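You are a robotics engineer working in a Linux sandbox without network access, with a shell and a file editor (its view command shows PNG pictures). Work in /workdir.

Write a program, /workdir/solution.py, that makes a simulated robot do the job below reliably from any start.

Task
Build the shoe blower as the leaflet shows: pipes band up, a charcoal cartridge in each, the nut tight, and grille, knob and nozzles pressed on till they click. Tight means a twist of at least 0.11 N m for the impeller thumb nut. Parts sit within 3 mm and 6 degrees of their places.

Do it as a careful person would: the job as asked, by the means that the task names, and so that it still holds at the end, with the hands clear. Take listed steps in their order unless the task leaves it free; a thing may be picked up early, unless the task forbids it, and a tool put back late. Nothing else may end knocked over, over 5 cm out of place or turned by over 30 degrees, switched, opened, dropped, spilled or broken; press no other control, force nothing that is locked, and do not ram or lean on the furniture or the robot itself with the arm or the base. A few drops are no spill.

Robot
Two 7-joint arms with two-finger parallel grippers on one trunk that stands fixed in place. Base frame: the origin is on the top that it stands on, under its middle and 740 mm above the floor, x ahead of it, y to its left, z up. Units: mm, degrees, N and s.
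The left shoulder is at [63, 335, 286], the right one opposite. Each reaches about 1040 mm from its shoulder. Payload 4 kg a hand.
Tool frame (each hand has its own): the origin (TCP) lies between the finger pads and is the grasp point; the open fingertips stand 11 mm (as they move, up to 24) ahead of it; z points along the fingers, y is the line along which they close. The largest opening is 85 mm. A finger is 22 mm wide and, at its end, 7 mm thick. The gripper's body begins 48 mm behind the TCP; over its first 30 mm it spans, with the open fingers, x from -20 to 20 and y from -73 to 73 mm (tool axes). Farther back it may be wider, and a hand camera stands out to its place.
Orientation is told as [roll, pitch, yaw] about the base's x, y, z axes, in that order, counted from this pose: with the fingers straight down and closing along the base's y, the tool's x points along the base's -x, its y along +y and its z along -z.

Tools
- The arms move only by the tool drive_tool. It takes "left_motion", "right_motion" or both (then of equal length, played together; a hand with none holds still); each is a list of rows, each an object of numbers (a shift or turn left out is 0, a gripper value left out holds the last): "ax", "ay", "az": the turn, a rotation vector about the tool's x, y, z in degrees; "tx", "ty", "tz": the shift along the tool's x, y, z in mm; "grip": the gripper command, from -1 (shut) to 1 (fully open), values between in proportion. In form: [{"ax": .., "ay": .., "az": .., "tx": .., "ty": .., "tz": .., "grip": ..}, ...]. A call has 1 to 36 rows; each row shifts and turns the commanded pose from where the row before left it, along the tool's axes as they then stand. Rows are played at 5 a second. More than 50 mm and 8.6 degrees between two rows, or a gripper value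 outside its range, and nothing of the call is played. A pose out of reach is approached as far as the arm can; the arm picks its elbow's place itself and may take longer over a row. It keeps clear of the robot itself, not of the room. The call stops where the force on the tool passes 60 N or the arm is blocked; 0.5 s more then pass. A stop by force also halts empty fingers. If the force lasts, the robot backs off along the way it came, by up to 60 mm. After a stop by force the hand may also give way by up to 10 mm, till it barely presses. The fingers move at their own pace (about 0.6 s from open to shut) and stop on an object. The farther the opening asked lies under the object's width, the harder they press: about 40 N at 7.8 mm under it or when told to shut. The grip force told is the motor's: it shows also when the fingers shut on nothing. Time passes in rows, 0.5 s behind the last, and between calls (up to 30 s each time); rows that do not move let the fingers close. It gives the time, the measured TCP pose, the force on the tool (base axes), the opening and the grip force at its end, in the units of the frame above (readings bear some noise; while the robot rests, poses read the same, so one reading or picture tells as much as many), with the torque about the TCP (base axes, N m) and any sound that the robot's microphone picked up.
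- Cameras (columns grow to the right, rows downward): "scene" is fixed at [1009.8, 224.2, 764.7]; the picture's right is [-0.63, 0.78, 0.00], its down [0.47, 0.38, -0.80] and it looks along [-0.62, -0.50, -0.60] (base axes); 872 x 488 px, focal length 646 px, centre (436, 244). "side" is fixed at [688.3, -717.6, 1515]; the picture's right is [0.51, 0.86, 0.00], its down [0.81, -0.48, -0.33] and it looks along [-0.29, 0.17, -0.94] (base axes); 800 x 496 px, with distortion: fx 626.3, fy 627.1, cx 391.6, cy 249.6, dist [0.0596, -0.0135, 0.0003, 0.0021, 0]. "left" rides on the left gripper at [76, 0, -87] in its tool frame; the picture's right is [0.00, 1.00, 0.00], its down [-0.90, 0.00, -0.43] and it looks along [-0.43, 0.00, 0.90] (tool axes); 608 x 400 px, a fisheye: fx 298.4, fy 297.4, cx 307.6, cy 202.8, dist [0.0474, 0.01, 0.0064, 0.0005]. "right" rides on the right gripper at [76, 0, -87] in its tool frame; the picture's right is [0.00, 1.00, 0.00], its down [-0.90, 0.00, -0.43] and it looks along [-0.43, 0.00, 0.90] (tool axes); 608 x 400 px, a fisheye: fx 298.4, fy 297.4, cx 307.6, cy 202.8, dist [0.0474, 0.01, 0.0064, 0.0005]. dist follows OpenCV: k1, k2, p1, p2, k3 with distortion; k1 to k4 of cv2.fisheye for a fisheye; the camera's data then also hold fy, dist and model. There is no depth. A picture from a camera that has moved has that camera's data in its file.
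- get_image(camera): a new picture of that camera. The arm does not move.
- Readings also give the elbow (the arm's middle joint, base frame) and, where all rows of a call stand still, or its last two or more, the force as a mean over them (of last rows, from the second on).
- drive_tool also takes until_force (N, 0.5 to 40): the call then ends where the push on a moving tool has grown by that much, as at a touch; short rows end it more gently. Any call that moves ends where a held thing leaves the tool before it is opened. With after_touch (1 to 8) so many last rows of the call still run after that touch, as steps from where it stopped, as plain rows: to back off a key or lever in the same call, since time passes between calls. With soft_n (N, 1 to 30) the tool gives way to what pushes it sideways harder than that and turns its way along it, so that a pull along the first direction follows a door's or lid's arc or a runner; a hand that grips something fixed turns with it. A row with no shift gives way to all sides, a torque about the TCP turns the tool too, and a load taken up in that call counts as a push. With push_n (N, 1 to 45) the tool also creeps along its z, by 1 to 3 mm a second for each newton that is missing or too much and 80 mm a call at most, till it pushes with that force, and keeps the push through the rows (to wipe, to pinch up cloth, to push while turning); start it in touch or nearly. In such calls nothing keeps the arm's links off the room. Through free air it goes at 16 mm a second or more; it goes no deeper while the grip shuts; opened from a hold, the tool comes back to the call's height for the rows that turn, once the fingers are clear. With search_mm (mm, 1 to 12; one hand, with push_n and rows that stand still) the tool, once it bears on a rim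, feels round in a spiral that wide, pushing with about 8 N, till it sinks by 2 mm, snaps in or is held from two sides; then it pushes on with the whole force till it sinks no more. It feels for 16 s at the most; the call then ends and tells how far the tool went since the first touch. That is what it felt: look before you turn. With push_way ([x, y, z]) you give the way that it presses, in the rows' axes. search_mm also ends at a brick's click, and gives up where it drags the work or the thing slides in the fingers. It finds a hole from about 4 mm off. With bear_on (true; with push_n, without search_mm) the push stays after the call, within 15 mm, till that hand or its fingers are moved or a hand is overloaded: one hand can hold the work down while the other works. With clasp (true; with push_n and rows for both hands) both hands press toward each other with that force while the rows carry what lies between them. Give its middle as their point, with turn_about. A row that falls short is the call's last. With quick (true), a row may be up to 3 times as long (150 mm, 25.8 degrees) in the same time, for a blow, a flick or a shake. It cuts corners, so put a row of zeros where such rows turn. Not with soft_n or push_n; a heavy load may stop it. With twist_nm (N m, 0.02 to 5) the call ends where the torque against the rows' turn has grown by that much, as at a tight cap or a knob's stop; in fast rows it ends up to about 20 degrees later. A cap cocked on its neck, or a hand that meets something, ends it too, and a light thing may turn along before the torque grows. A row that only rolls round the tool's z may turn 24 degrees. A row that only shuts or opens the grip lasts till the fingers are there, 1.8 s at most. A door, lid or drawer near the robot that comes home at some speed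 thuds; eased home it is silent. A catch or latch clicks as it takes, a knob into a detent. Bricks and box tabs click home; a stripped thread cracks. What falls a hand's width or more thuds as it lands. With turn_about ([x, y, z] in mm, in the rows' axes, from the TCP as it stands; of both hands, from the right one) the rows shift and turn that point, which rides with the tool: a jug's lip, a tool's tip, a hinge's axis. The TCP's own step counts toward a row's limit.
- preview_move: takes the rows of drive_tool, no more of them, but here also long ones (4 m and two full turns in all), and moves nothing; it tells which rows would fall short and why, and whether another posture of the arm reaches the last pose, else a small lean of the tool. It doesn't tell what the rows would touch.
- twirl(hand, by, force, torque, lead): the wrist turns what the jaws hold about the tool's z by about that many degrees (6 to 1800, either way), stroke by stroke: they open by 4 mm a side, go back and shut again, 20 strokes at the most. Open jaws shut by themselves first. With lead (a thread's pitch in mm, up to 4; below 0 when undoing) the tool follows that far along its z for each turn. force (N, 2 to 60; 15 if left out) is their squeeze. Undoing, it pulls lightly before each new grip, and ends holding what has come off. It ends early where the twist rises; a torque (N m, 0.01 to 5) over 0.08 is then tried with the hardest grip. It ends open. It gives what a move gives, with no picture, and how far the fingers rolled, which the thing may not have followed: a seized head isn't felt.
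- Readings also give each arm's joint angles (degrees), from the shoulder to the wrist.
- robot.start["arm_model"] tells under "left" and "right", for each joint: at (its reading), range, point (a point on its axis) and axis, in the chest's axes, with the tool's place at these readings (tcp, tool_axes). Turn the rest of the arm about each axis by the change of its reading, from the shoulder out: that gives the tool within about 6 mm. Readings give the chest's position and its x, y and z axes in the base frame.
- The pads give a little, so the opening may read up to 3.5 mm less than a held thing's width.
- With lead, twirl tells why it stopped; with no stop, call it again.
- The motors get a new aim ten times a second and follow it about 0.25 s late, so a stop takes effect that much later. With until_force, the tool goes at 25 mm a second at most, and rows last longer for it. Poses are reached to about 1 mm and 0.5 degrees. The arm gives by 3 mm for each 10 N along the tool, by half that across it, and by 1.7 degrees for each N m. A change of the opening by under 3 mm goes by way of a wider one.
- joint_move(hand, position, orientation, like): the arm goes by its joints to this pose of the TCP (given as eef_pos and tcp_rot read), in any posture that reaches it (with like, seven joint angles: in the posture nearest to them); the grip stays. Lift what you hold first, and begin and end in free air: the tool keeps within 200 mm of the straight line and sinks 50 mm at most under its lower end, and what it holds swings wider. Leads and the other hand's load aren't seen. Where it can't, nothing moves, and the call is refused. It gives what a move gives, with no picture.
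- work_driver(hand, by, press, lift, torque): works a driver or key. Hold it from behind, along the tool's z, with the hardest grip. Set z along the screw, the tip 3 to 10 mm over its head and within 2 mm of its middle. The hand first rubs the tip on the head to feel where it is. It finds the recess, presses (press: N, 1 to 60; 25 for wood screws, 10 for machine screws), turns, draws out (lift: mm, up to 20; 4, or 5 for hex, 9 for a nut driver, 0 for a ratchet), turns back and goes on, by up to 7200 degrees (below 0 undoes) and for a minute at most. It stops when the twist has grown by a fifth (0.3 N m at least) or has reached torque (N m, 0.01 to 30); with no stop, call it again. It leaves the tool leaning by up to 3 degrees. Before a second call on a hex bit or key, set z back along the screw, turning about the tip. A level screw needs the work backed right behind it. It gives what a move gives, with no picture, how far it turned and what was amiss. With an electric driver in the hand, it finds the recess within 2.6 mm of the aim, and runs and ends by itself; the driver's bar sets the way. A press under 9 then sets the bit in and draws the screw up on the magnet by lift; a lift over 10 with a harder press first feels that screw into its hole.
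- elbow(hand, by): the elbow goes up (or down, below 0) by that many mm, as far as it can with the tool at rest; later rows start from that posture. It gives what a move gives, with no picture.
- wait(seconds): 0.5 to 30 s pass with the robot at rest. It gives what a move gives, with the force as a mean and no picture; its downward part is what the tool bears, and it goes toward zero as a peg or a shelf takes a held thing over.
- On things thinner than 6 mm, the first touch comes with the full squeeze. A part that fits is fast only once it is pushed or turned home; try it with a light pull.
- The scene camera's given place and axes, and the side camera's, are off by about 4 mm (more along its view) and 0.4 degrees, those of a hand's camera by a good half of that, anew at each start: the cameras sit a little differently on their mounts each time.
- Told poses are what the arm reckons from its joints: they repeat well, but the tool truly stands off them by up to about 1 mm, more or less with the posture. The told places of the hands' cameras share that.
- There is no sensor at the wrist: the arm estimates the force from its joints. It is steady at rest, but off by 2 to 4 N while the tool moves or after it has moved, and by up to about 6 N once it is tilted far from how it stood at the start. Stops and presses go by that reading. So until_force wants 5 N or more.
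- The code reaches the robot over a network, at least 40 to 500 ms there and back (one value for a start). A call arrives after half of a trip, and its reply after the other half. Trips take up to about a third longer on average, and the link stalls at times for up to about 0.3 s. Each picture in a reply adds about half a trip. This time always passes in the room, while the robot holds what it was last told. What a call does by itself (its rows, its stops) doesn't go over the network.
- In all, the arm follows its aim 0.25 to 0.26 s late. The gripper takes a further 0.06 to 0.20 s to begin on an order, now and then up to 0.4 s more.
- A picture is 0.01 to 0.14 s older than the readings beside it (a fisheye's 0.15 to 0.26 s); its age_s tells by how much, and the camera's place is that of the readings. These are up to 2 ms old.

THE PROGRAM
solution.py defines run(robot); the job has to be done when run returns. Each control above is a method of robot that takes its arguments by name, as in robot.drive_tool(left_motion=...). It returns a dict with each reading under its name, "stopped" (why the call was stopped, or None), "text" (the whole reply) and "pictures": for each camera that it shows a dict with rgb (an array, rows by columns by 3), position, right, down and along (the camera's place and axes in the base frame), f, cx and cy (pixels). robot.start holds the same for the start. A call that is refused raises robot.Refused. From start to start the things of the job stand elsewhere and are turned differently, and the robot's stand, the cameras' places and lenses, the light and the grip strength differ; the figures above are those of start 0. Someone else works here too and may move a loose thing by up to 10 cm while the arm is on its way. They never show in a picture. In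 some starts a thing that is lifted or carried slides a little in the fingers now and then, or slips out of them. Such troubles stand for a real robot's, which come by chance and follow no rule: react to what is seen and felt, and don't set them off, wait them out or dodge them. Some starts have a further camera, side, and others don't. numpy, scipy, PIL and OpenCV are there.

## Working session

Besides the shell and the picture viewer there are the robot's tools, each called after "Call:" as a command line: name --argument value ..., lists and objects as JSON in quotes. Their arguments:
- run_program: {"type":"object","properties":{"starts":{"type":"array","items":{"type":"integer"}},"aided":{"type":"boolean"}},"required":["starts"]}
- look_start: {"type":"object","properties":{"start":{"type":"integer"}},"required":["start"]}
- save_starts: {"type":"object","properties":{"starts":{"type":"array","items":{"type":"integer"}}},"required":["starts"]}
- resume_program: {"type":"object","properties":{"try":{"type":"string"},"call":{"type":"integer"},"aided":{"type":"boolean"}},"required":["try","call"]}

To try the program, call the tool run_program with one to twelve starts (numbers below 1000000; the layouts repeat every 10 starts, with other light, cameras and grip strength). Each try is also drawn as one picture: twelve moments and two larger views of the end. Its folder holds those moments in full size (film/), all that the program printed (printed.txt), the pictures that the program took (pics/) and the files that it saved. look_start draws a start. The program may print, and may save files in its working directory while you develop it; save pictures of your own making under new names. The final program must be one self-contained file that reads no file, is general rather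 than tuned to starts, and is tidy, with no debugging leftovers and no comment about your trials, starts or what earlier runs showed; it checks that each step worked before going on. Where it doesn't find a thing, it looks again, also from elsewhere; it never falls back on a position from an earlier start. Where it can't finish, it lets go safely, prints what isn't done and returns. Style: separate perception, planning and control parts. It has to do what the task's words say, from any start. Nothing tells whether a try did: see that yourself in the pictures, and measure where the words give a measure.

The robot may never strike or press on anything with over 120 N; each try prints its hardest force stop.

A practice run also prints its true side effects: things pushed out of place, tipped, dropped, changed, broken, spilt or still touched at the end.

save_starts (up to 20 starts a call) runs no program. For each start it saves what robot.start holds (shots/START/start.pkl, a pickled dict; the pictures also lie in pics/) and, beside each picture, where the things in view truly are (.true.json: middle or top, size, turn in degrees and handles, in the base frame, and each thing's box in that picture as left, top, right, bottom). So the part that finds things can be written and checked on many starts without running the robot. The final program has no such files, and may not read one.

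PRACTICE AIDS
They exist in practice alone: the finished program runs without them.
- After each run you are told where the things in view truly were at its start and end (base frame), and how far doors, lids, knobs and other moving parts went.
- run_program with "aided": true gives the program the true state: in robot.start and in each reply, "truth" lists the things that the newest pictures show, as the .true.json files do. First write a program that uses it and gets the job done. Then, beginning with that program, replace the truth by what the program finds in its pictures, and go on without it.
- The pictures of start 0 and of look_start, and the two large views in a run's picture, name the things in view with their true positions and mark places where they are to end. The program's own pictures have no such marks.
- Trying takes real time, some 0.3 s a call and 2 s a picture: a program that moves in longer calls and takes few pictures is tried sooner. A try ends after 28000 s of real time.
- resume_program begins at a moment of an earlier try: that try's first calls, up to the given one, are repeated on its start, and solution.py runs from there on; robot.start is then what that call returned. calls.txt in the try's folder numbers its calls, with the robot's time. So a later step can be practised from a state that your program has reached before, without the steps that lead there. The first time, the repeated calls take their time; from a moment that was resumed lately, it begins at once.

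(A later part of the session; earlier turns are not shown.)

View /tmp/scene0.png

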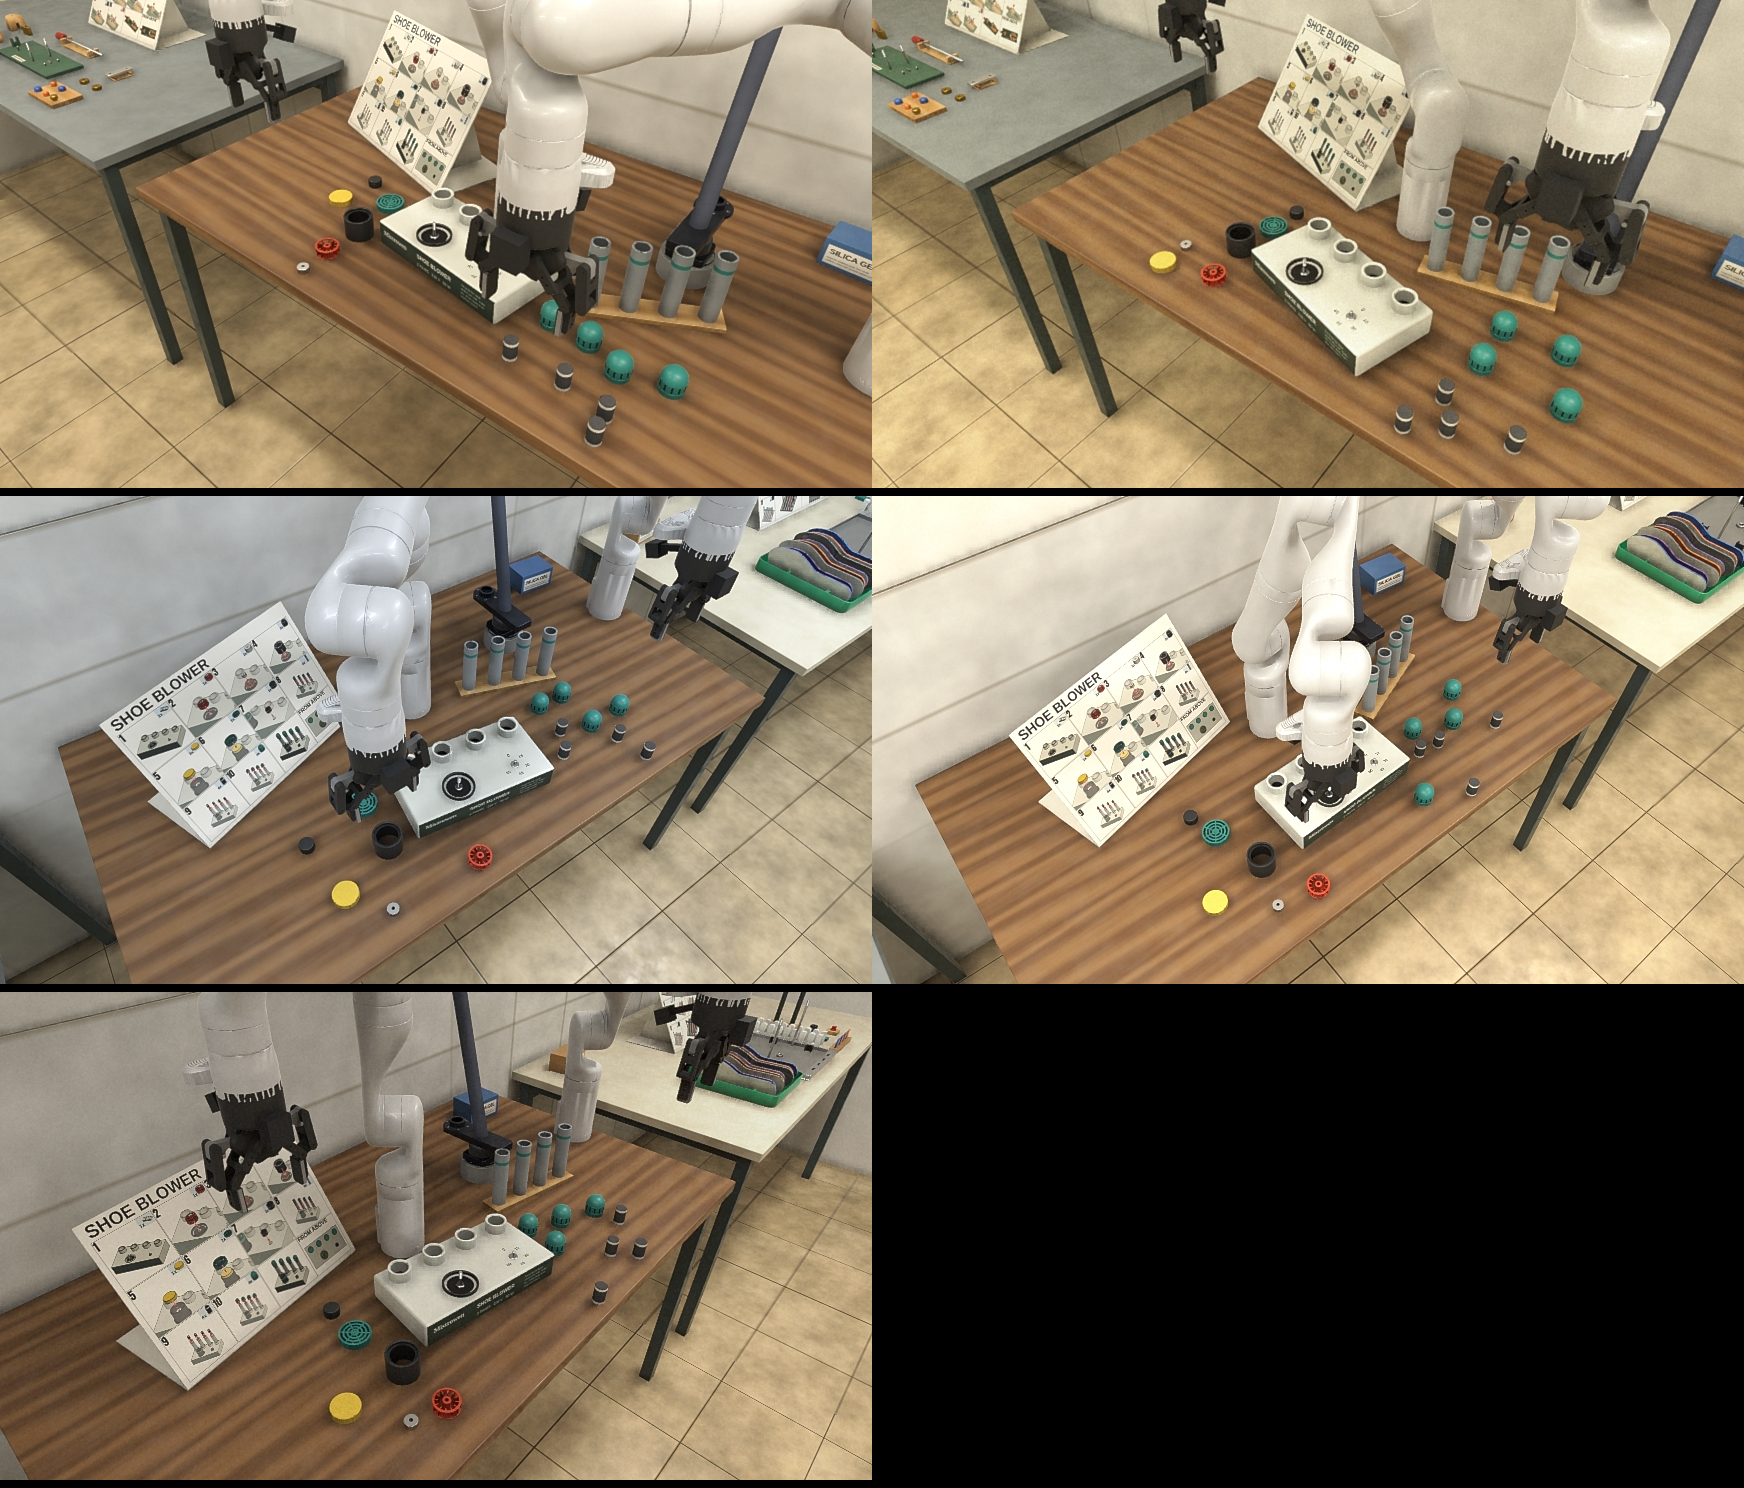

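View /tmp/scene1.png

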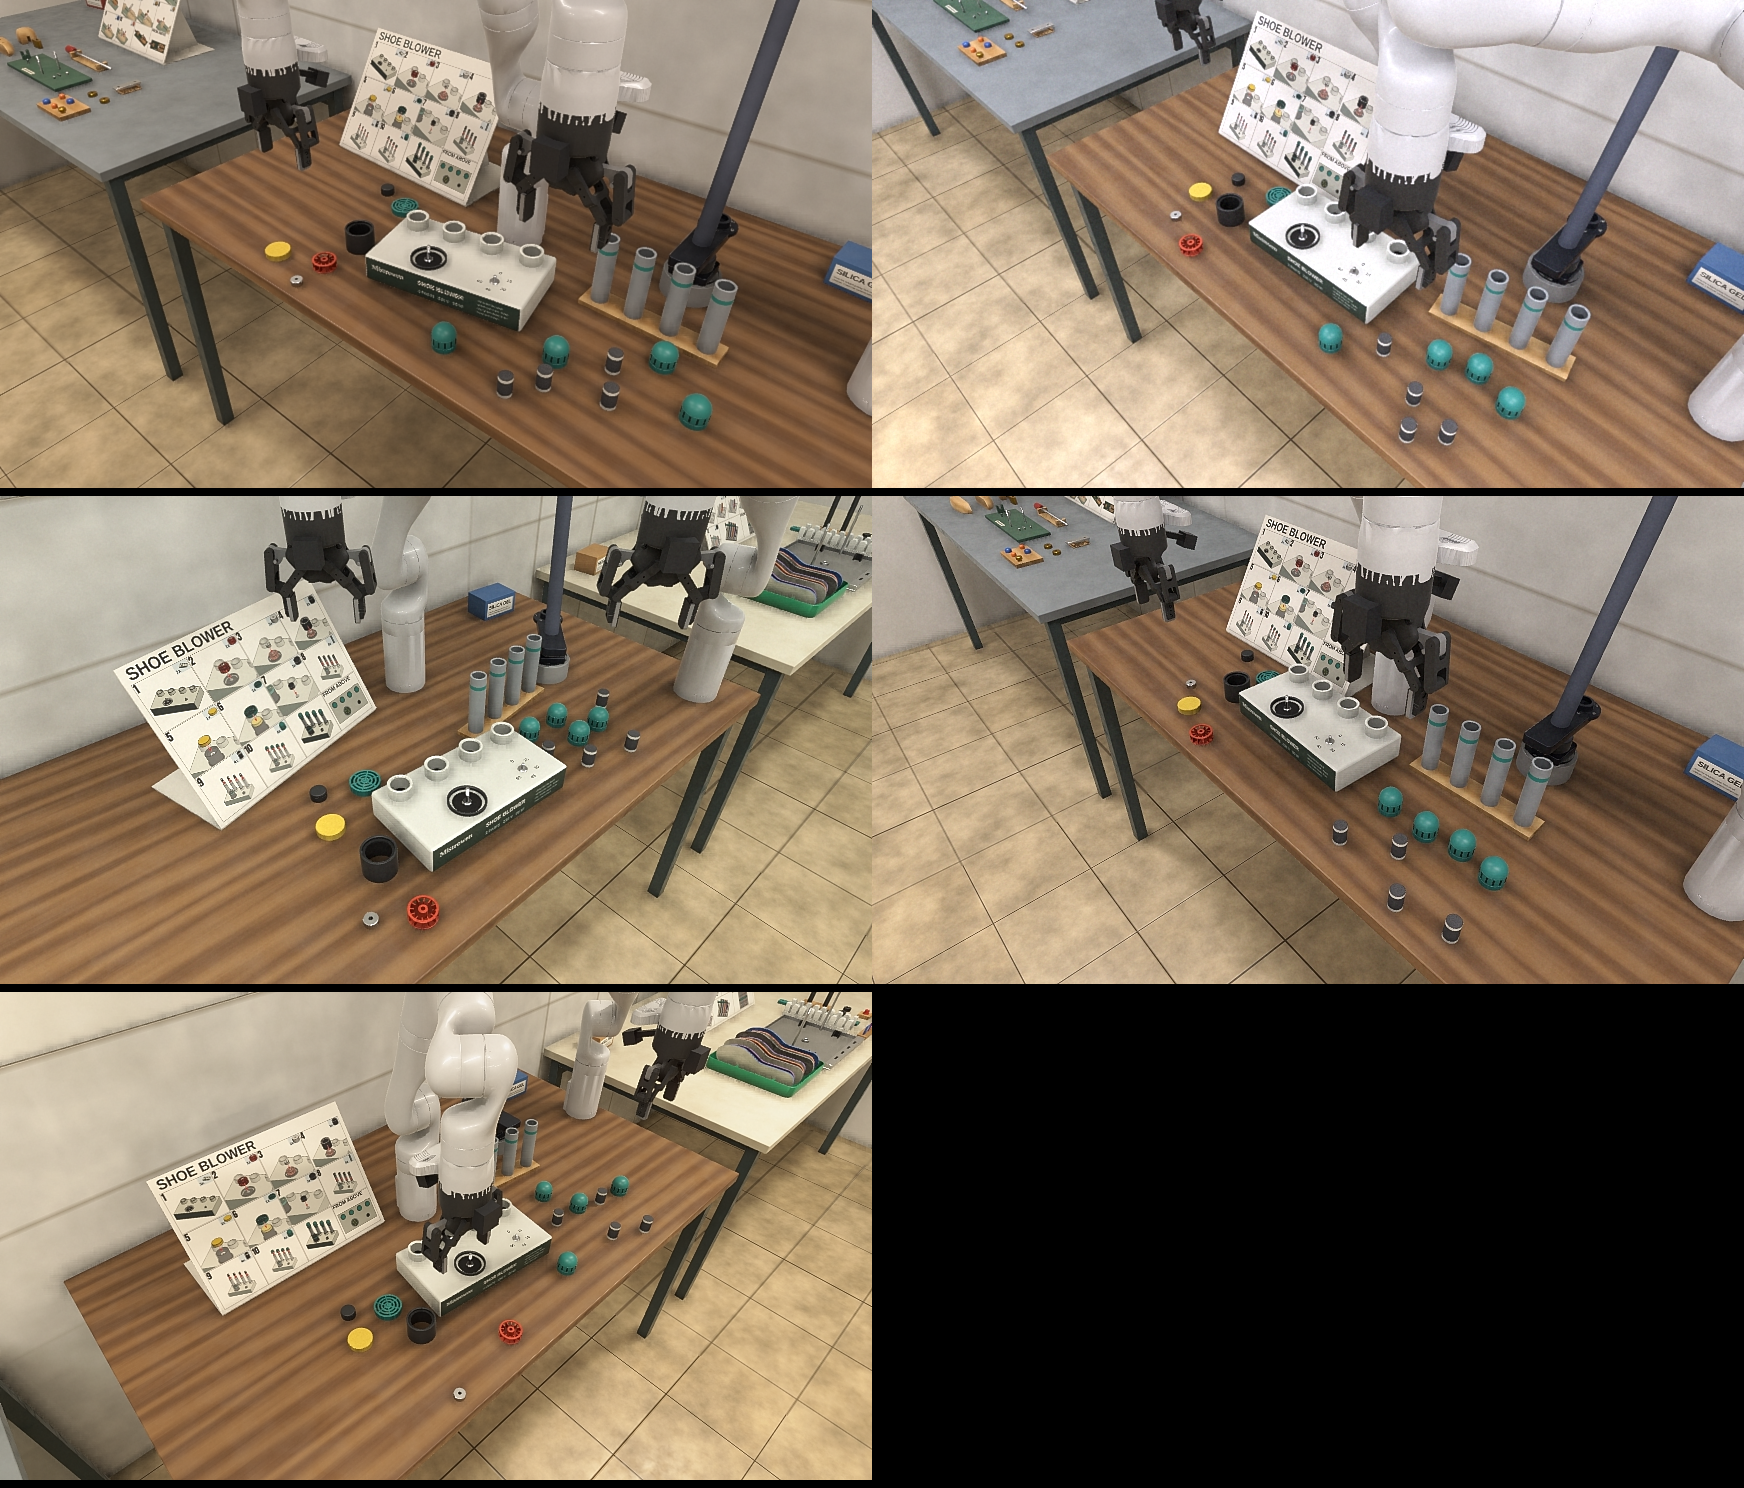

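Call:
look_start --start 7

```text
clock: 0.0
left_eef_pos: [457.3, 48.7, 372.0]
left_tcp_rot: [-0.1, 0.0, 0.1]
left_ft_force: [0.0, 0.0, 0.0]
left_torque: [0.0, 0.0, 0.0]
left_opening: 85.2
left_grasp_force: 0.1
left_joint angles: [27.8, 24.8, -12.8, 63.4, 5.3, 92.2, 140.7]
left_elbow: [218.0, 253.0, 668.1]
right_eef_pos: [437.0, -392.0, 356.6]
right_tcp_rot: [-0.1, 0.0, 0.0]
right_ft_force: [0.0, 0.0, 0.0]
right_torque: [0.0, 0.0, 0.0]
right_opening: 85.2
right_grasp_force: 0.0
right_joint angles: [46.1, 18.4, 76.5, 88.5, -17.8, 87.2, -149.4]
right_elbow: [162.8, -237.1, 683.2]
chest position: [-0.0, -0.2, 285.9]
chest axes: [[1.0, 0.0, 0.0], [0.0, 1.0, 0.0], [0.0, 0.0, 1.0]]
pictures: runs/002_start7/pics/000_scene.png, runs/002_start7/pics/000_right.png, runs/002_start7/pics/000_left.png, runs/002_start7/pics/000_side.png
```

View /workdir/runs/002_start7/pics/000_scene.png

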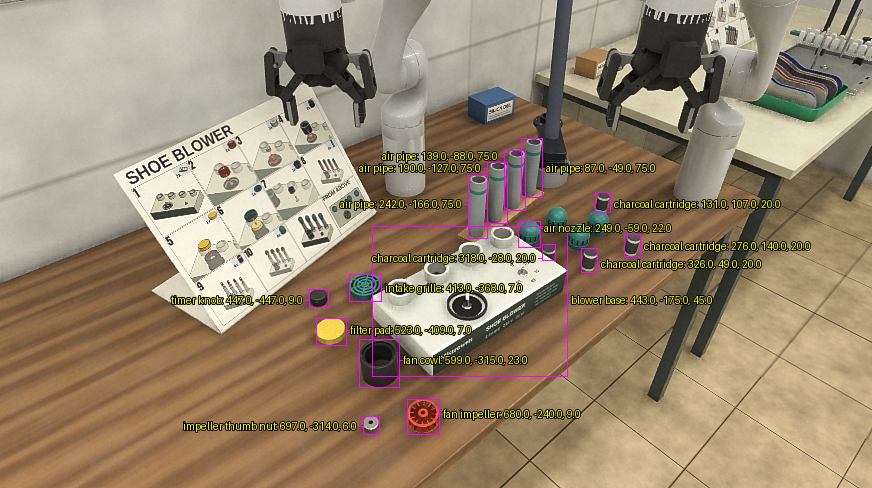

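View /workdir/runs/002_start7/pics/000_side.png

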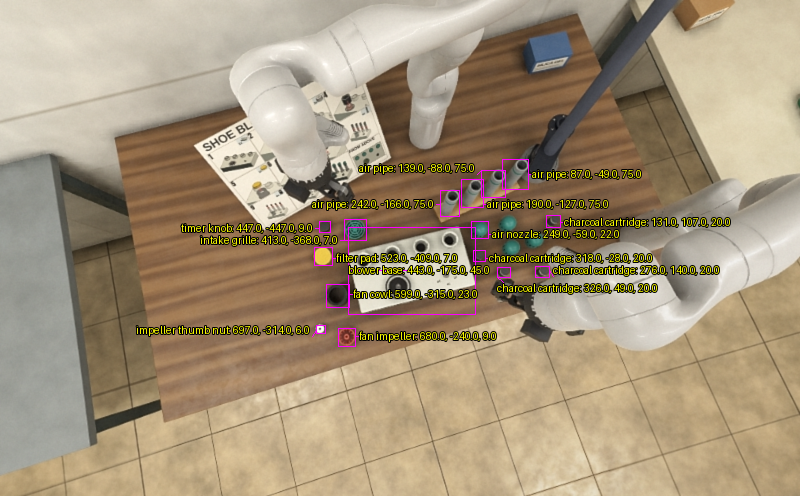

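View /workdir/shots/7/pics/000_right.png

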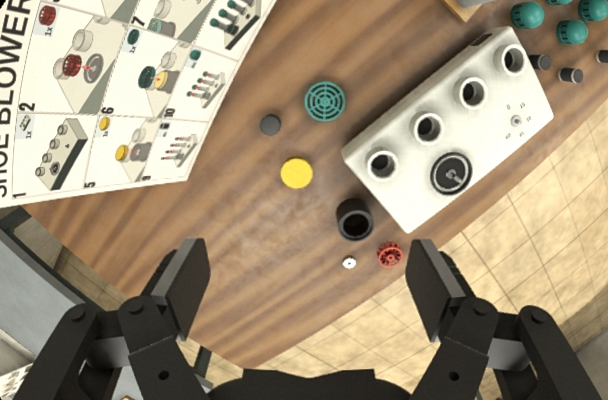

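```bash
mkdir -p /workdir/dev; cd /workdir; cat > dev/xlib.py <<'EOF'
import numpy as np, pickle, time
from scipy.spatial.transform import Rotation as Rot
R0 = np.diag([-1.0, 1.0, -1.0])
def rot_of(rpy): return Rot.from_euler('xyz', rpy, degrees=True).as_matrix() @ R0
class X:
    def __init__(s, robot):
        s.r = robot; s.last = robot.start; s.n = 0
    def pose(s, h): return np.array(s.last[h+'_eef_pos']), rot_of(s.last[h+'_tcp_rot'])
    def rows(s, h, p1, R1, step=45, astep=8, grip=None):
        p, R = s.pose(h)
        rv = Rot.from_matrix(R.T @ R1).as_rotvec(degrees=True)
        n = int(max(1, np.ceil(np.linalg.norm(p1-p)/step), np.ceil(np.linalg.norm(rv)/astep)))
        out = []
        for i in range(n):
            Ri = R @ Rot.from_rotvec(rv*i/n, degrees=True).as_matrix()
            t = Ri.T @ (p1-p)/n
            row = dict(tx=t[0], ty=t[1], tz=t[2], ax=rv[0]/n, ay=rv[1]/n, az=rv[2]/n)
            row = {k: float(v) for k, v in row.items()}
            if grip is not None: row['grip'] = grip
            out.append(row)
        return out
    def call(s, name, show=False, **kw):
        t = time.time()
        r = getattr(s.r, name)(**kw)
        if 'left_eef_pos' in r: s.last = r
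        if show: print('>>>', name, r['text'], list(r.keys()), list(r.get('pictures', {}).keys()), round(time.time()-t, 2))
        return r
    def go(s, h, p, rpy, show=False, grip=None, step=45, **kw):
        rows = s.rows(h, np.array(p, float), rot_of(rpy), grip=grip, step=step)
        for i in range(0, len(rows), 36):
            r = s.call('drive_tool', show, **{h+'_motion': rows[i:i+36]}, **kw)
        print(h, 'go', np.round(p,1), rpy, '->', r[h+'_eef_pos'], r[h+'_tcp_rot'], 'F', r[h+'_ft_force'], 'q', r[h+'_joint angles'], r['stopped'], r['clock'])
        return r
    def pic(s, cam, show=False):
        r = s.call('get_image', show, camera=cam)
        s.n += 1
        pickle.dump(r, open(f'shot{s.n:03d}.pkl', 'wb'))
        return r
EOF
cat dev/xlib.py > solution.py; cat >> solution.py <<'EOF'
def run(robot):
    x = X(robot)
    print(robot.start.keys()); print(robot.start.get('truth'))
    x.go('right', [413,-368,120], [0,0,0], show=True)
    x.pic('right', show=True)
    x.go('right', [447,-447,70], [0,0,0]); x.pic('right')
    x.go('right', [413,-368,60], [0,0,0]); x.pic('right')
    x.go('right', [523,-409,60], [0,0,0]); x.pic('right')
    x.go('right', [599,-315,120], [0,0,0]); x.go('right', [640,-315,70], [0,0,0]);  x.pic('right')
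    x.go('right', [720,-314,50], [0,0,0]); x.pic('right')
    x.go('right', [710,-240,50], [0,0,0]); x.pic('right')
    x.go('right', [710,-240,150], [0,0,0])
    x.go('right', [520,-190,130], [0,0,0]); x.pic('right')
    x.go('right', [450,-100,130], [0,0,0]); x.pic('right')
    x.go('right', [450,-200,130], [0,0,0]); x.pic('right')
    x.go('right', [450,-380,250], [0,0,0]); x.pic('right')
    x.go('right', [400,-450,200], [0,50,0]); x.pic('right')
    x.call('preview_move', True, right_motion=[dict(tx=-900)])
    x.call('wait', True, seconds=1)
    x.go('left', [280,-59,200], [0,0,0]); x.pic('left')
    x.go('left', [280,-59,90], [0,0,0]); x.pic('left')
    x.go('left', [350,49,70], [0,0,0]); x.pic('left')
    x.go('left', [350,49,200], [0,0,0])
    x.go('left', [260,-127,200], [0,0,0]); x.pic('left')
EOF
```

```text
(no output)
```

Call:
run_program --starts '[7]' --aided true

```text
start 7: the program ran to its end; ended at 40 s after 37 calls; force stops 0; side effects: none; picture: runs/003_start7/film.png
truly, at the start (base frame, mm): blower base middle [443.0, -175.0, 45.0], turned 132.0 degrees; fan impeller middle [680.0, -240.0, 9.0], turned 120.0 degrees; fan cowl middle [599.0, -315.0, 23.0], turned 126.0 degrees; filter pad middle [523.0, -409.0, 7.0], turned 128.0 degrees; air pipe middle [242.0, -166.0, 75.0], turned 143.0 degrees; charcoal cartridge middle [318.0, -28.0, 20.0], turned 150.0 degrees; air pipe middle [190.0, -127.0, 75.0], turned 143.0 degrees; charcoal cartridge middle [326.0, 49.0, 20.0], turned 110.0 degrees; air pipe middle [139.0, -88.0, 75.0], turned 143.0 degrees; charcoal cartridge middle [276.0, 140.0, 20.0], turned 114.0 degrees; air pipe middle [87.0, -49.0, 75.0], turned 143.0 degrees; charcoal cartridge middle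 [131.0, 107.0, 20.0], turned 111.0 degrees; impeller thumb nut middle [697.0, -314.0, 6.0], turned 112.0 degrees; intake grille middle [413.0, -368.0, 7.0], turned 119.0 degrees; timer knob middle [447.0, -447.0, 9.0], turned 150.0 degrees; air nozzle middle [249.0, -59.0, 22.0], turned 122.0 degrees
truly, at the end (base frame, mm): blower base middle [444.0, -174.0, 45.0], turned 134.0 degrees; fan impeller middle [680.0, -240.0, 9.0], turned 120.0 degrees; fan cowl middle [599.0, -315.0, 23.0], turned 126.0 degrees; filter pad middle [523.0, -409.0, 7.0], turned 128.0 degrees; air pipe middle [242.0, -166.0, 75.0], turned 143.0 degrees; charcoal cartridge middle [318.0, -28.0, 20.0], turned 150.0 degrees; air pipe middle [190.0, -127.0, 75.0], turned 143.0 degrees; charcoal cartridge middle [326.0, 49.0, 20.0], turned 110.0 degrees; air pipe middle [139.0, -88.0, 75.0], turned 143.0 degrees; charcoal cartridge middle [276.0, 140.0, 20.0], turned 114.0 degrees; air pipe middle [87.0, -49.0, 75.0], turned 143.0 degrees; charcoal cartridge middle [131.0, 107.0, 20.0], turned 111.0 degrees; impeller thumb nut middle [697.0, -314.0, 6.0], turned 112.0 degrees; intake grille middle [413.0, -368.0, 7.0], turned 119.0 degrees; timer knob middle [447.0, -447.0, 9.0], turned 150.0 degrees; air nozzle middle [249.0, -59.0, 22.0], turned 122.0 degrees
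one 23.1
right go [ 450 -380  250] [0, 0, 0] -> [449.1, -380.6, 251.1] [0.3, -0.1, -0.1] F [0.2, 2.5, -0.5] q [43.0, 26.5, 73.5, 101.7, -27.0, 72.3, -142.5] None 25.2
right go [ 400 -450  200] [0, 50, 0] -> [400.9, -449.5, 201.1] [-0.5, 50.2, -0.6] F [-4.0, 0.9, -3.1] q [14.5, 59.9, 58.5, 72.5, -15.7, 110.9, -135.5] None 27.6
>>> preview_move right hand would fall short: row 1 (row 1: joint 6 at its end (1 is at the shoulder); short by 718.0 mm and 0.0 degrees; no clear posture reaches the last pose from here) ['stopped', 'text', 'right hand would fall short', 'truth', 'pictures'] [] 0.71
>>> wait clock: 30.0
left_eef_pos: [457.3, 48.7, 372.0]
left_tcp_rot: [-0.1, -0.1, 0.1]
left_ft_force: [0.3, 0.6, 1.7]
left_mean force: [0.2, 0.63, 1.62]
left_torque: [-0.09, -0.11, -0.06]
left_opening: 85.2
left_grasp_force: 0.1
left_joint angles: [27.8, 24.9, -12.8, 63.4, 5.3, 92.2, 140.7]
left_elbow: [218.0, 253.0, 668.1]
right_eef_pos: [400.8, -449.4, 201.0]
right_tcp_rot: [-0.6, 50.1, -0.7]
right_ft_force: [-4.1, 0.8, -2.8]
right_mean force: [-4.14, 0.68, -2.97]
right_torque: [-0.04, 0.22, 0.08]
right_opening: 85.2
right_grasp_force: 0.0
right_joint angles: [14.5, 59.8, 58.5, 72.6, -15.8, 110.8, -135.5]
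right_elbow: [417.1, -246.1, 491.9]
chest position: [-0.0, -0.2, 285.9]
chest axes: [[1.0, 0.0, 0.0], [0.0, 1.0, 0.0], [0.0, 0.0, 1.0]] ['stopped', 'text', 'clock', 'left_eef_pos', 'left_tcp_rot', 'left_ft_force', 'left_mean force', 'left_torque', 'left_opening', 'left_grasp_force', 'left_joint angles', 'left_elbow', 'right_eef_pos', 'right_tcp_rot', 'right_ft_force', 'right_mean force', 'right_torque', 'right_opening', 'right_grasp_force', 'right_joint angles', 'right_elbow', 'chest position', 'chest axes', 'truth', 'pictures'] [] 1.52
left go [280 -59 200] [0, 0, 0] -> [279.1, -57.9, 199.8] [0.0, 0.0, 0.1] F [1.5, 1.2, 0.6] q [48.0, 25.9, -17.9, 95.5, 9.0, 60.1, 111.2] None 32.1
left go [280 -59  90] [0, 0, 0] -> [280.2, -59.5, 89.8] [0.0, 0.0, 0.0] F [0.3, -0.2, 0.2] q [50.5, 35.5, -14.6, 103.3, 12.4, 42.8, 108.3] None 33.8
left go [350  49  70] [0, 0, 0] -> [350.3, 49.4, 70.6] [-0.1, 0.0, 0.1] F [0.0, -0.4, 0.8] q [33.6, 33.7, -14.2, 112.8, 13.6, 34.9, 123.1] None 35.6
left go [350  49 200] [0, 0, 0] -> [350.6, 47.7, 200.3] [0.0, 0.0, -0.4] F [0.4, 0.5, 0.5] q [29.0, 21.2, -20.2, 102.9, 8.6, 57.3, 127.9] None 37.3
left go [ 260 -127  200] [0, 0, 0] -> [260.2, -127.1, 198.1] [0.1, 0.2, 0.1] F [1.2, 0.3, 2.0] q [53.7, 32.9, -20.3, 84.4, 11.8, 65.0, 103.9] None 39.2
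```

```bash
cd /workdir/runs/003_start7; ls . pics film; cut -c1-330 printed.txt | head -60; cat calls.txt | cut -c1-200 | head -8
```

```text
.:
calls.txt
film
film.png
pics
printed.txt
shot001.pkl
shot002.pkl
shot003.pkl
shot004.pkl
shot005.pkl
shot006.pkl
shot007.pkl
shot008.pkl
shot009.pkl
shot010.pkl
shot011.pkl
shot012.pkl
shot013.pkl
shot014.pkl
shot015.pkl
shot016.pkl
solution.py

film:
00_0s.png
01_5s.png
02_5s.png
03_10s.png
04_16s.png
05_23s.png
06_23s.png
07_28s.png
08_34s.png
09_39s.png
10_39s.png
11_40s.png

pics:
000_left.json
000_left.png
000_right.json
000_right.png
000_scene.json
000_scene.png
000_side.json
000_side.png
002_right.json
002_right.png
004_right.json
004_right.png
007_right.json
007_right.png
009_right.json
009_right.png
012_right.json
012_right.png
015_right.json
015_right.png
017_right.json
017_right.png
021_right.json
021_right.png
023_right.json
023_right.png
026_right.json
026_right.png
028_right.json
028_right.png
030_right.json
030_right.png
035_left.json
035_left.png
038_left.json
038_left.png
040_left.json
040_left.png
044_left.json
044_left.png
dict_keys(['stopped', 'text', 'clock', 'left_eef_pos', 'left_tcp_rot', 'left_ft_force', 'left_torque', 'left_opening', 'left_grasp_force', 'left_joint angles', 'left_elbow', 'right_eef_pos', 'right_tcp_rot', 'right_ft_force', 'right_torque', 'right_opening', 'right_grasp_force', 'right_joint angles', 'right_elbow', 'chest positi
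[{'name': 'blower base', 'centre': [443.0, -175.0, 45.0], 'size': [310.0, 167.0, 90.0], 'yaw': 132.0, 'tilt': 0, 'foot_top_z': [0.0, 90.0]}, {'name': 'fan impeller', 'centre': [680.0, -240.0, 9.0], 'size': [46.0, 46.0, 18.0], 'yaw': 120.0, 'tilt': 0, 'foot_top_z': [0.0, 18.0]}, {'name': 'fan cowl', 'centre': [599.0, -315.0, 23.0
>>> drive_tool clock: 2.0
left_eef_pos: [457.3, 48.7, 372.0]
left_tcp_rot: [-0.1, -0.1, 0.1]
left_ft_force: [0.0, -0.6, 0.1]
left_torque: [0.09, 0.0, 0.0]
left_opening: 85.2
left_grasp_force: 0.1
left_joint angles: [27.8, 24.8, -12.8, 63.4, 5.3, 92.2, 140.7]
left_elbow: [218.0, 253.0, 668.1]
right_eef_pos: [413.1, -368.1, 120.2]
right_tcp_rot: [-0.1, 0.0, 0.0]
right_ft_force: [-1.0, 0.9, 0.4]
right_torque: [0.01, -0.23, 0.05]
right_opening: 85.2
right_grasp_force: 0.1
right_joint angles: [36.8, 32.3, 60.9, 120.7, -38.0, 49.1, -133.1]
right_elbow: [249.0, -199.0, 638.9]
right joints allow a turn about the tool's z of: [70.0, -360.0]
chest position: [-0.0, -0.2, 285.9]
chest axes: [[1.0, 0.0, 0.0], [0.0, 1.0, 0.0], [0.0, 0.0, 1.0]] ['stopped', 'text', 'clock', 'left_eef_pos', 'left_tcp_rot', 'left_ft_force', 'left_torque', 'left_opening', 'left_grasp_force', 'left_joint angles', 'left_elbow', 'right_eef_pos', 'right_tcp_rot', 'right_ft_force', 'right_torque', 'right_opening', 'right_grasp_forc
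right go [ 413 -368  120] [0, 0, 0] -> [413.1, -368.1, 120.2] [-0.1, 0.0, 0.0] F [-1.0, 0.9, 0.4] q [36.8, 32.3, 60.9, 120.7, -38.0, 49.1, -133.1] None 2.0
>>> get_image taken ['stopped', 'text', 'taken', 'truth', 'pictures'] ['right'] 2.11
right go [ 447 -447   70] [0, 0, 0] -> [446.8, -447.1, 69.1] [0.0, 0.1, 0.1] F [-1.1, 1.8, -0.1] q [17.7, 41.8, 52.0, 114.3, -45.7, 47.1, -119.1] None 3.7
right go [ 413 -368   60] [0, 0, 0] -> [412.7, -367.2, 61.2] [0.0, -0.2, -0.1] F [1.2, -0.2, -1.0] q [30.0, 38.4, 51.7, 124.2, -48.7, 40.5, -124.6] None 5.2
right go [ 523 -409   60] [0, 0, 0] -> [524.4, -409.8, 58.9] [0.1, 0.1, 0.0] F [-1.4, 0.7, 0.3] q [21.0, 48.6, 50.6, 101.4, -46.3, 53.4, -130.1] None 6.9
right go [ 599 -315  120] [0, 0, 0] -> [598.2, -314.4, 120.8] [-0.1, 0.0, -0.1] F [-1.0, -0.4, -1.5] q [30.1, 49.8, 53.8, 83.8, -41.7, 67.7, -150.1] None 8.9
right go [ 640 -315   70] [0, 0, 0] -> [640.3, -314.4, 69.7] [0.1, 0.1, 0.0] F [-1.4, -0.2, 0.5] q [25.7, 57.7, 50.5, 75.8, -45.1, 67.1, -151.4] None 10.1
right go [ 720 -314   50] [0, 0, 0] -> [719.7, -314.4, 50.3] [0.0, 0.2, 0.0] F [-1.1, -1.3, -0.2] q [18.1, 67.5, 48.8, 52.3, -45.8, 75.8, -160.2] None 11.6
right go [ 710 -240   50] [0, 0, 0] -> [710.1, -240.6, 50.4] [0.1, -0.2, 0.1] F [1.2, -0.4, 0.3] q [25.6, 67.2, 50.2, 54.4, -47.2, 75.1, -165.2] None 13.8
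right go [ 710 -240  150] [0, 0, 0] -> [709.8, -238.8, 148.9] [0.1, -0.2, 0.1] F [-0.2, 0.1, -0.9] q [24.3, 61.0, 51.5, 47.4, -43.4, 85.7, -168.9] None 16.3
right go [ 520 -190  130] [0, 0, 0] -> [519.4, -190.5, 130.6] [-0.1, -0.3, 0.1] F [-0.4, 0.2, -0.3] q [50.9, 43.7, 57.1, 96.3, -40.5, 62.8, -161.5] None 18.1
right go [ 450 -100  130] [0, 0, 0] -> [451.1, -99.4, 130.7] [0.0, 0.4, -0.1] F [1.1, 0.1, -0.5] q [68.9, 44.6, 64.3, 101.1, -44.6, 64.6, -169.7] None 20.6
right go [ 450 -200  130] [0, 0, 0] -> [449.3, -199.2, 129.7] [0.1, 0.0, 0.0] F [-1.5, -0.5, -1.2] q [60.5, 39.8, 65.1, 110.0, -42.8, 59.0, -156.1] None 23.1
right go [ 450 -380  250] [0, 0, 0] -> [449.1, -380.6, 251.1] [0.3, -0.1, -0.1] F [0.2, 2.5, -0.5] q [43.0, 26.5, 73.5, 101.7, -27.0, 72.3, -142.5] None 25.2
right go [ 400 -450  200] [0, 50, 0] -> [400.9, -449.5, 201.1] [-0.5, 50.2, -0.6] F [-4.0, 0.9, -3.1] q [14.5, 59.9, 58.5, 72.5, -15.7, 110.9, -135.5] None 27.6
>>> preview_move right hand would fall short: row 1 (row 1: joint 6 at its end (1 is at the shoulder); short by 718.0 mm and 0.0 degrees; no clear posture reaches the last pose from here) ['stopped', 'text', 'right hand would fall short', 'truth', 'pictures'] [] 0.71
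>>> wait clock: 30.0
left_eef_pos: [457.3, 48.7, 372.0]
left_tcp_rot: [-0.1, -0.1, 0.1]
left_ft_force: [0.3, 0.6, 1.7]
left_mean force: [0.2, 0.63, 1.62]
left_torque: [-0.09, -0.11, -0.06]
left_opening: 85.2
left_grasp_force: 0.1
left_joint angles: [27.8, 24.9, -12.8, 63.4, 5.3, 92.2, 140.7]
left_elbow: [218.0, 253.0, 668.1]
right_eef_pos: [400.8, -449.4, 201.0]
right_tcp_rot: [-0.6, 50.1, -0.7]
right_ft_force: [-4.1, 0.8, -2.8]
right_mean force: [-4.14, 0.68, -2.97]
right_torque: [-0.04, 0.22, 0.08]
right_opening: 85.2
right_grasp_force: 0.0
right_joint angles: [14.5, 59.8, 58.5, 72.6, -15.8, 110.8, -135.5]
right_elbow: [417.1, -246.1, 491.9]
chest position: [-0.0, -0.2, 285.9]
chest axes: [[1.0, 0.0, 0.0], [0.0, 1.0, 0.0], [0.0, 0.0, 1.0]] ['stopped', 'text', 'clock', 'left_eef_pos', 'left_tcp_rot', 'left_ft_force', 'left_mean force', 'left_torque', 'left_opening', 'left_grasp_force', 'left_joint angles', 'left_elbow', 'right_eef_pos', 'right_tcp_rot', 'right_ft_force', 'right_mean force', 'right_torq
left go [280 -59 200] [0, 0, 0] -> [279.1, -57.9, 199.8] [0.0, 0.0, 0.1] F [1.5, 1.2, 0.6] q [48.0, 25.9, -17.9, 95.5, 9.0, 60.1, 111.2] None 32.1
1 2.0 s drive_tool
2 2.2 s get_image
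3 3.7 s drive_tool
4 3.9 s get_image
5 5.2 s drive_tool
6 5.5 s get_image
7 6.9 s drive_tool
8 7.2 s get_image
```

```bash
cd /workdir; cat > dev/mont.py <<'EOF'
import sys
from PIL import Image, ImageDraw
def mont(files, out, cols=2, crop=None, scale=1.0):
    ims=[Image.open(f).convert('RGB') for f in files]
    if crop: ims=[i.crop(crop) for i in ims]
    ims=[i.resize((int(i.width*scale),int(i.height*scale)),Image.LANCZOS) for i in ims]
    w=max(i.width for i in ims); h=max(i.height for i in ims)
    W=Image.new('RGB',(w*cols,h*((len(ims)+cols-1)//cols)))
    for k,i in enumerate(ims):
        ImageDraw.Draw(i).text((3,3),files[k].split('/')[-1],fill=(255,0,255))
        W.paste(i,((k%cols)*w,(k//cols)*h))
    W.save(out)
if __name__=='__main__':
    import argparse
    a=argparse.ArgumentParser(); a.add_argument('files',nargs='+'); a.add_argument('-o',default='/tmp/m.png'); a.add_argument('-c',type=int,default=2); a.add_argument('-s',type=float,default=1); a.add_argument('--crop')
    a=a.parse_args(); mont(a.files,a.o,a.c,tuple(map(int,a.crop.split(','))) if a.crop else None,a.s)
EOF
cd runs/003_start7/pics; python3 /workdir/dev/mont.py 004_right.png 007_right.png 009_right.png 012_right.png 015_right.png 017_right.png 021_right.png 023_right.png 026_right.png -c 3 --crop 170,60,440,290 -s 2.2
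python3 /workdir/dev/mont.py 028_right.png 030_right.png 035_left.png 038_left.png 040_left.png 044_left.png -c 2 -o /tmp/n.png -s 1.3
```

```text
(no output)
```

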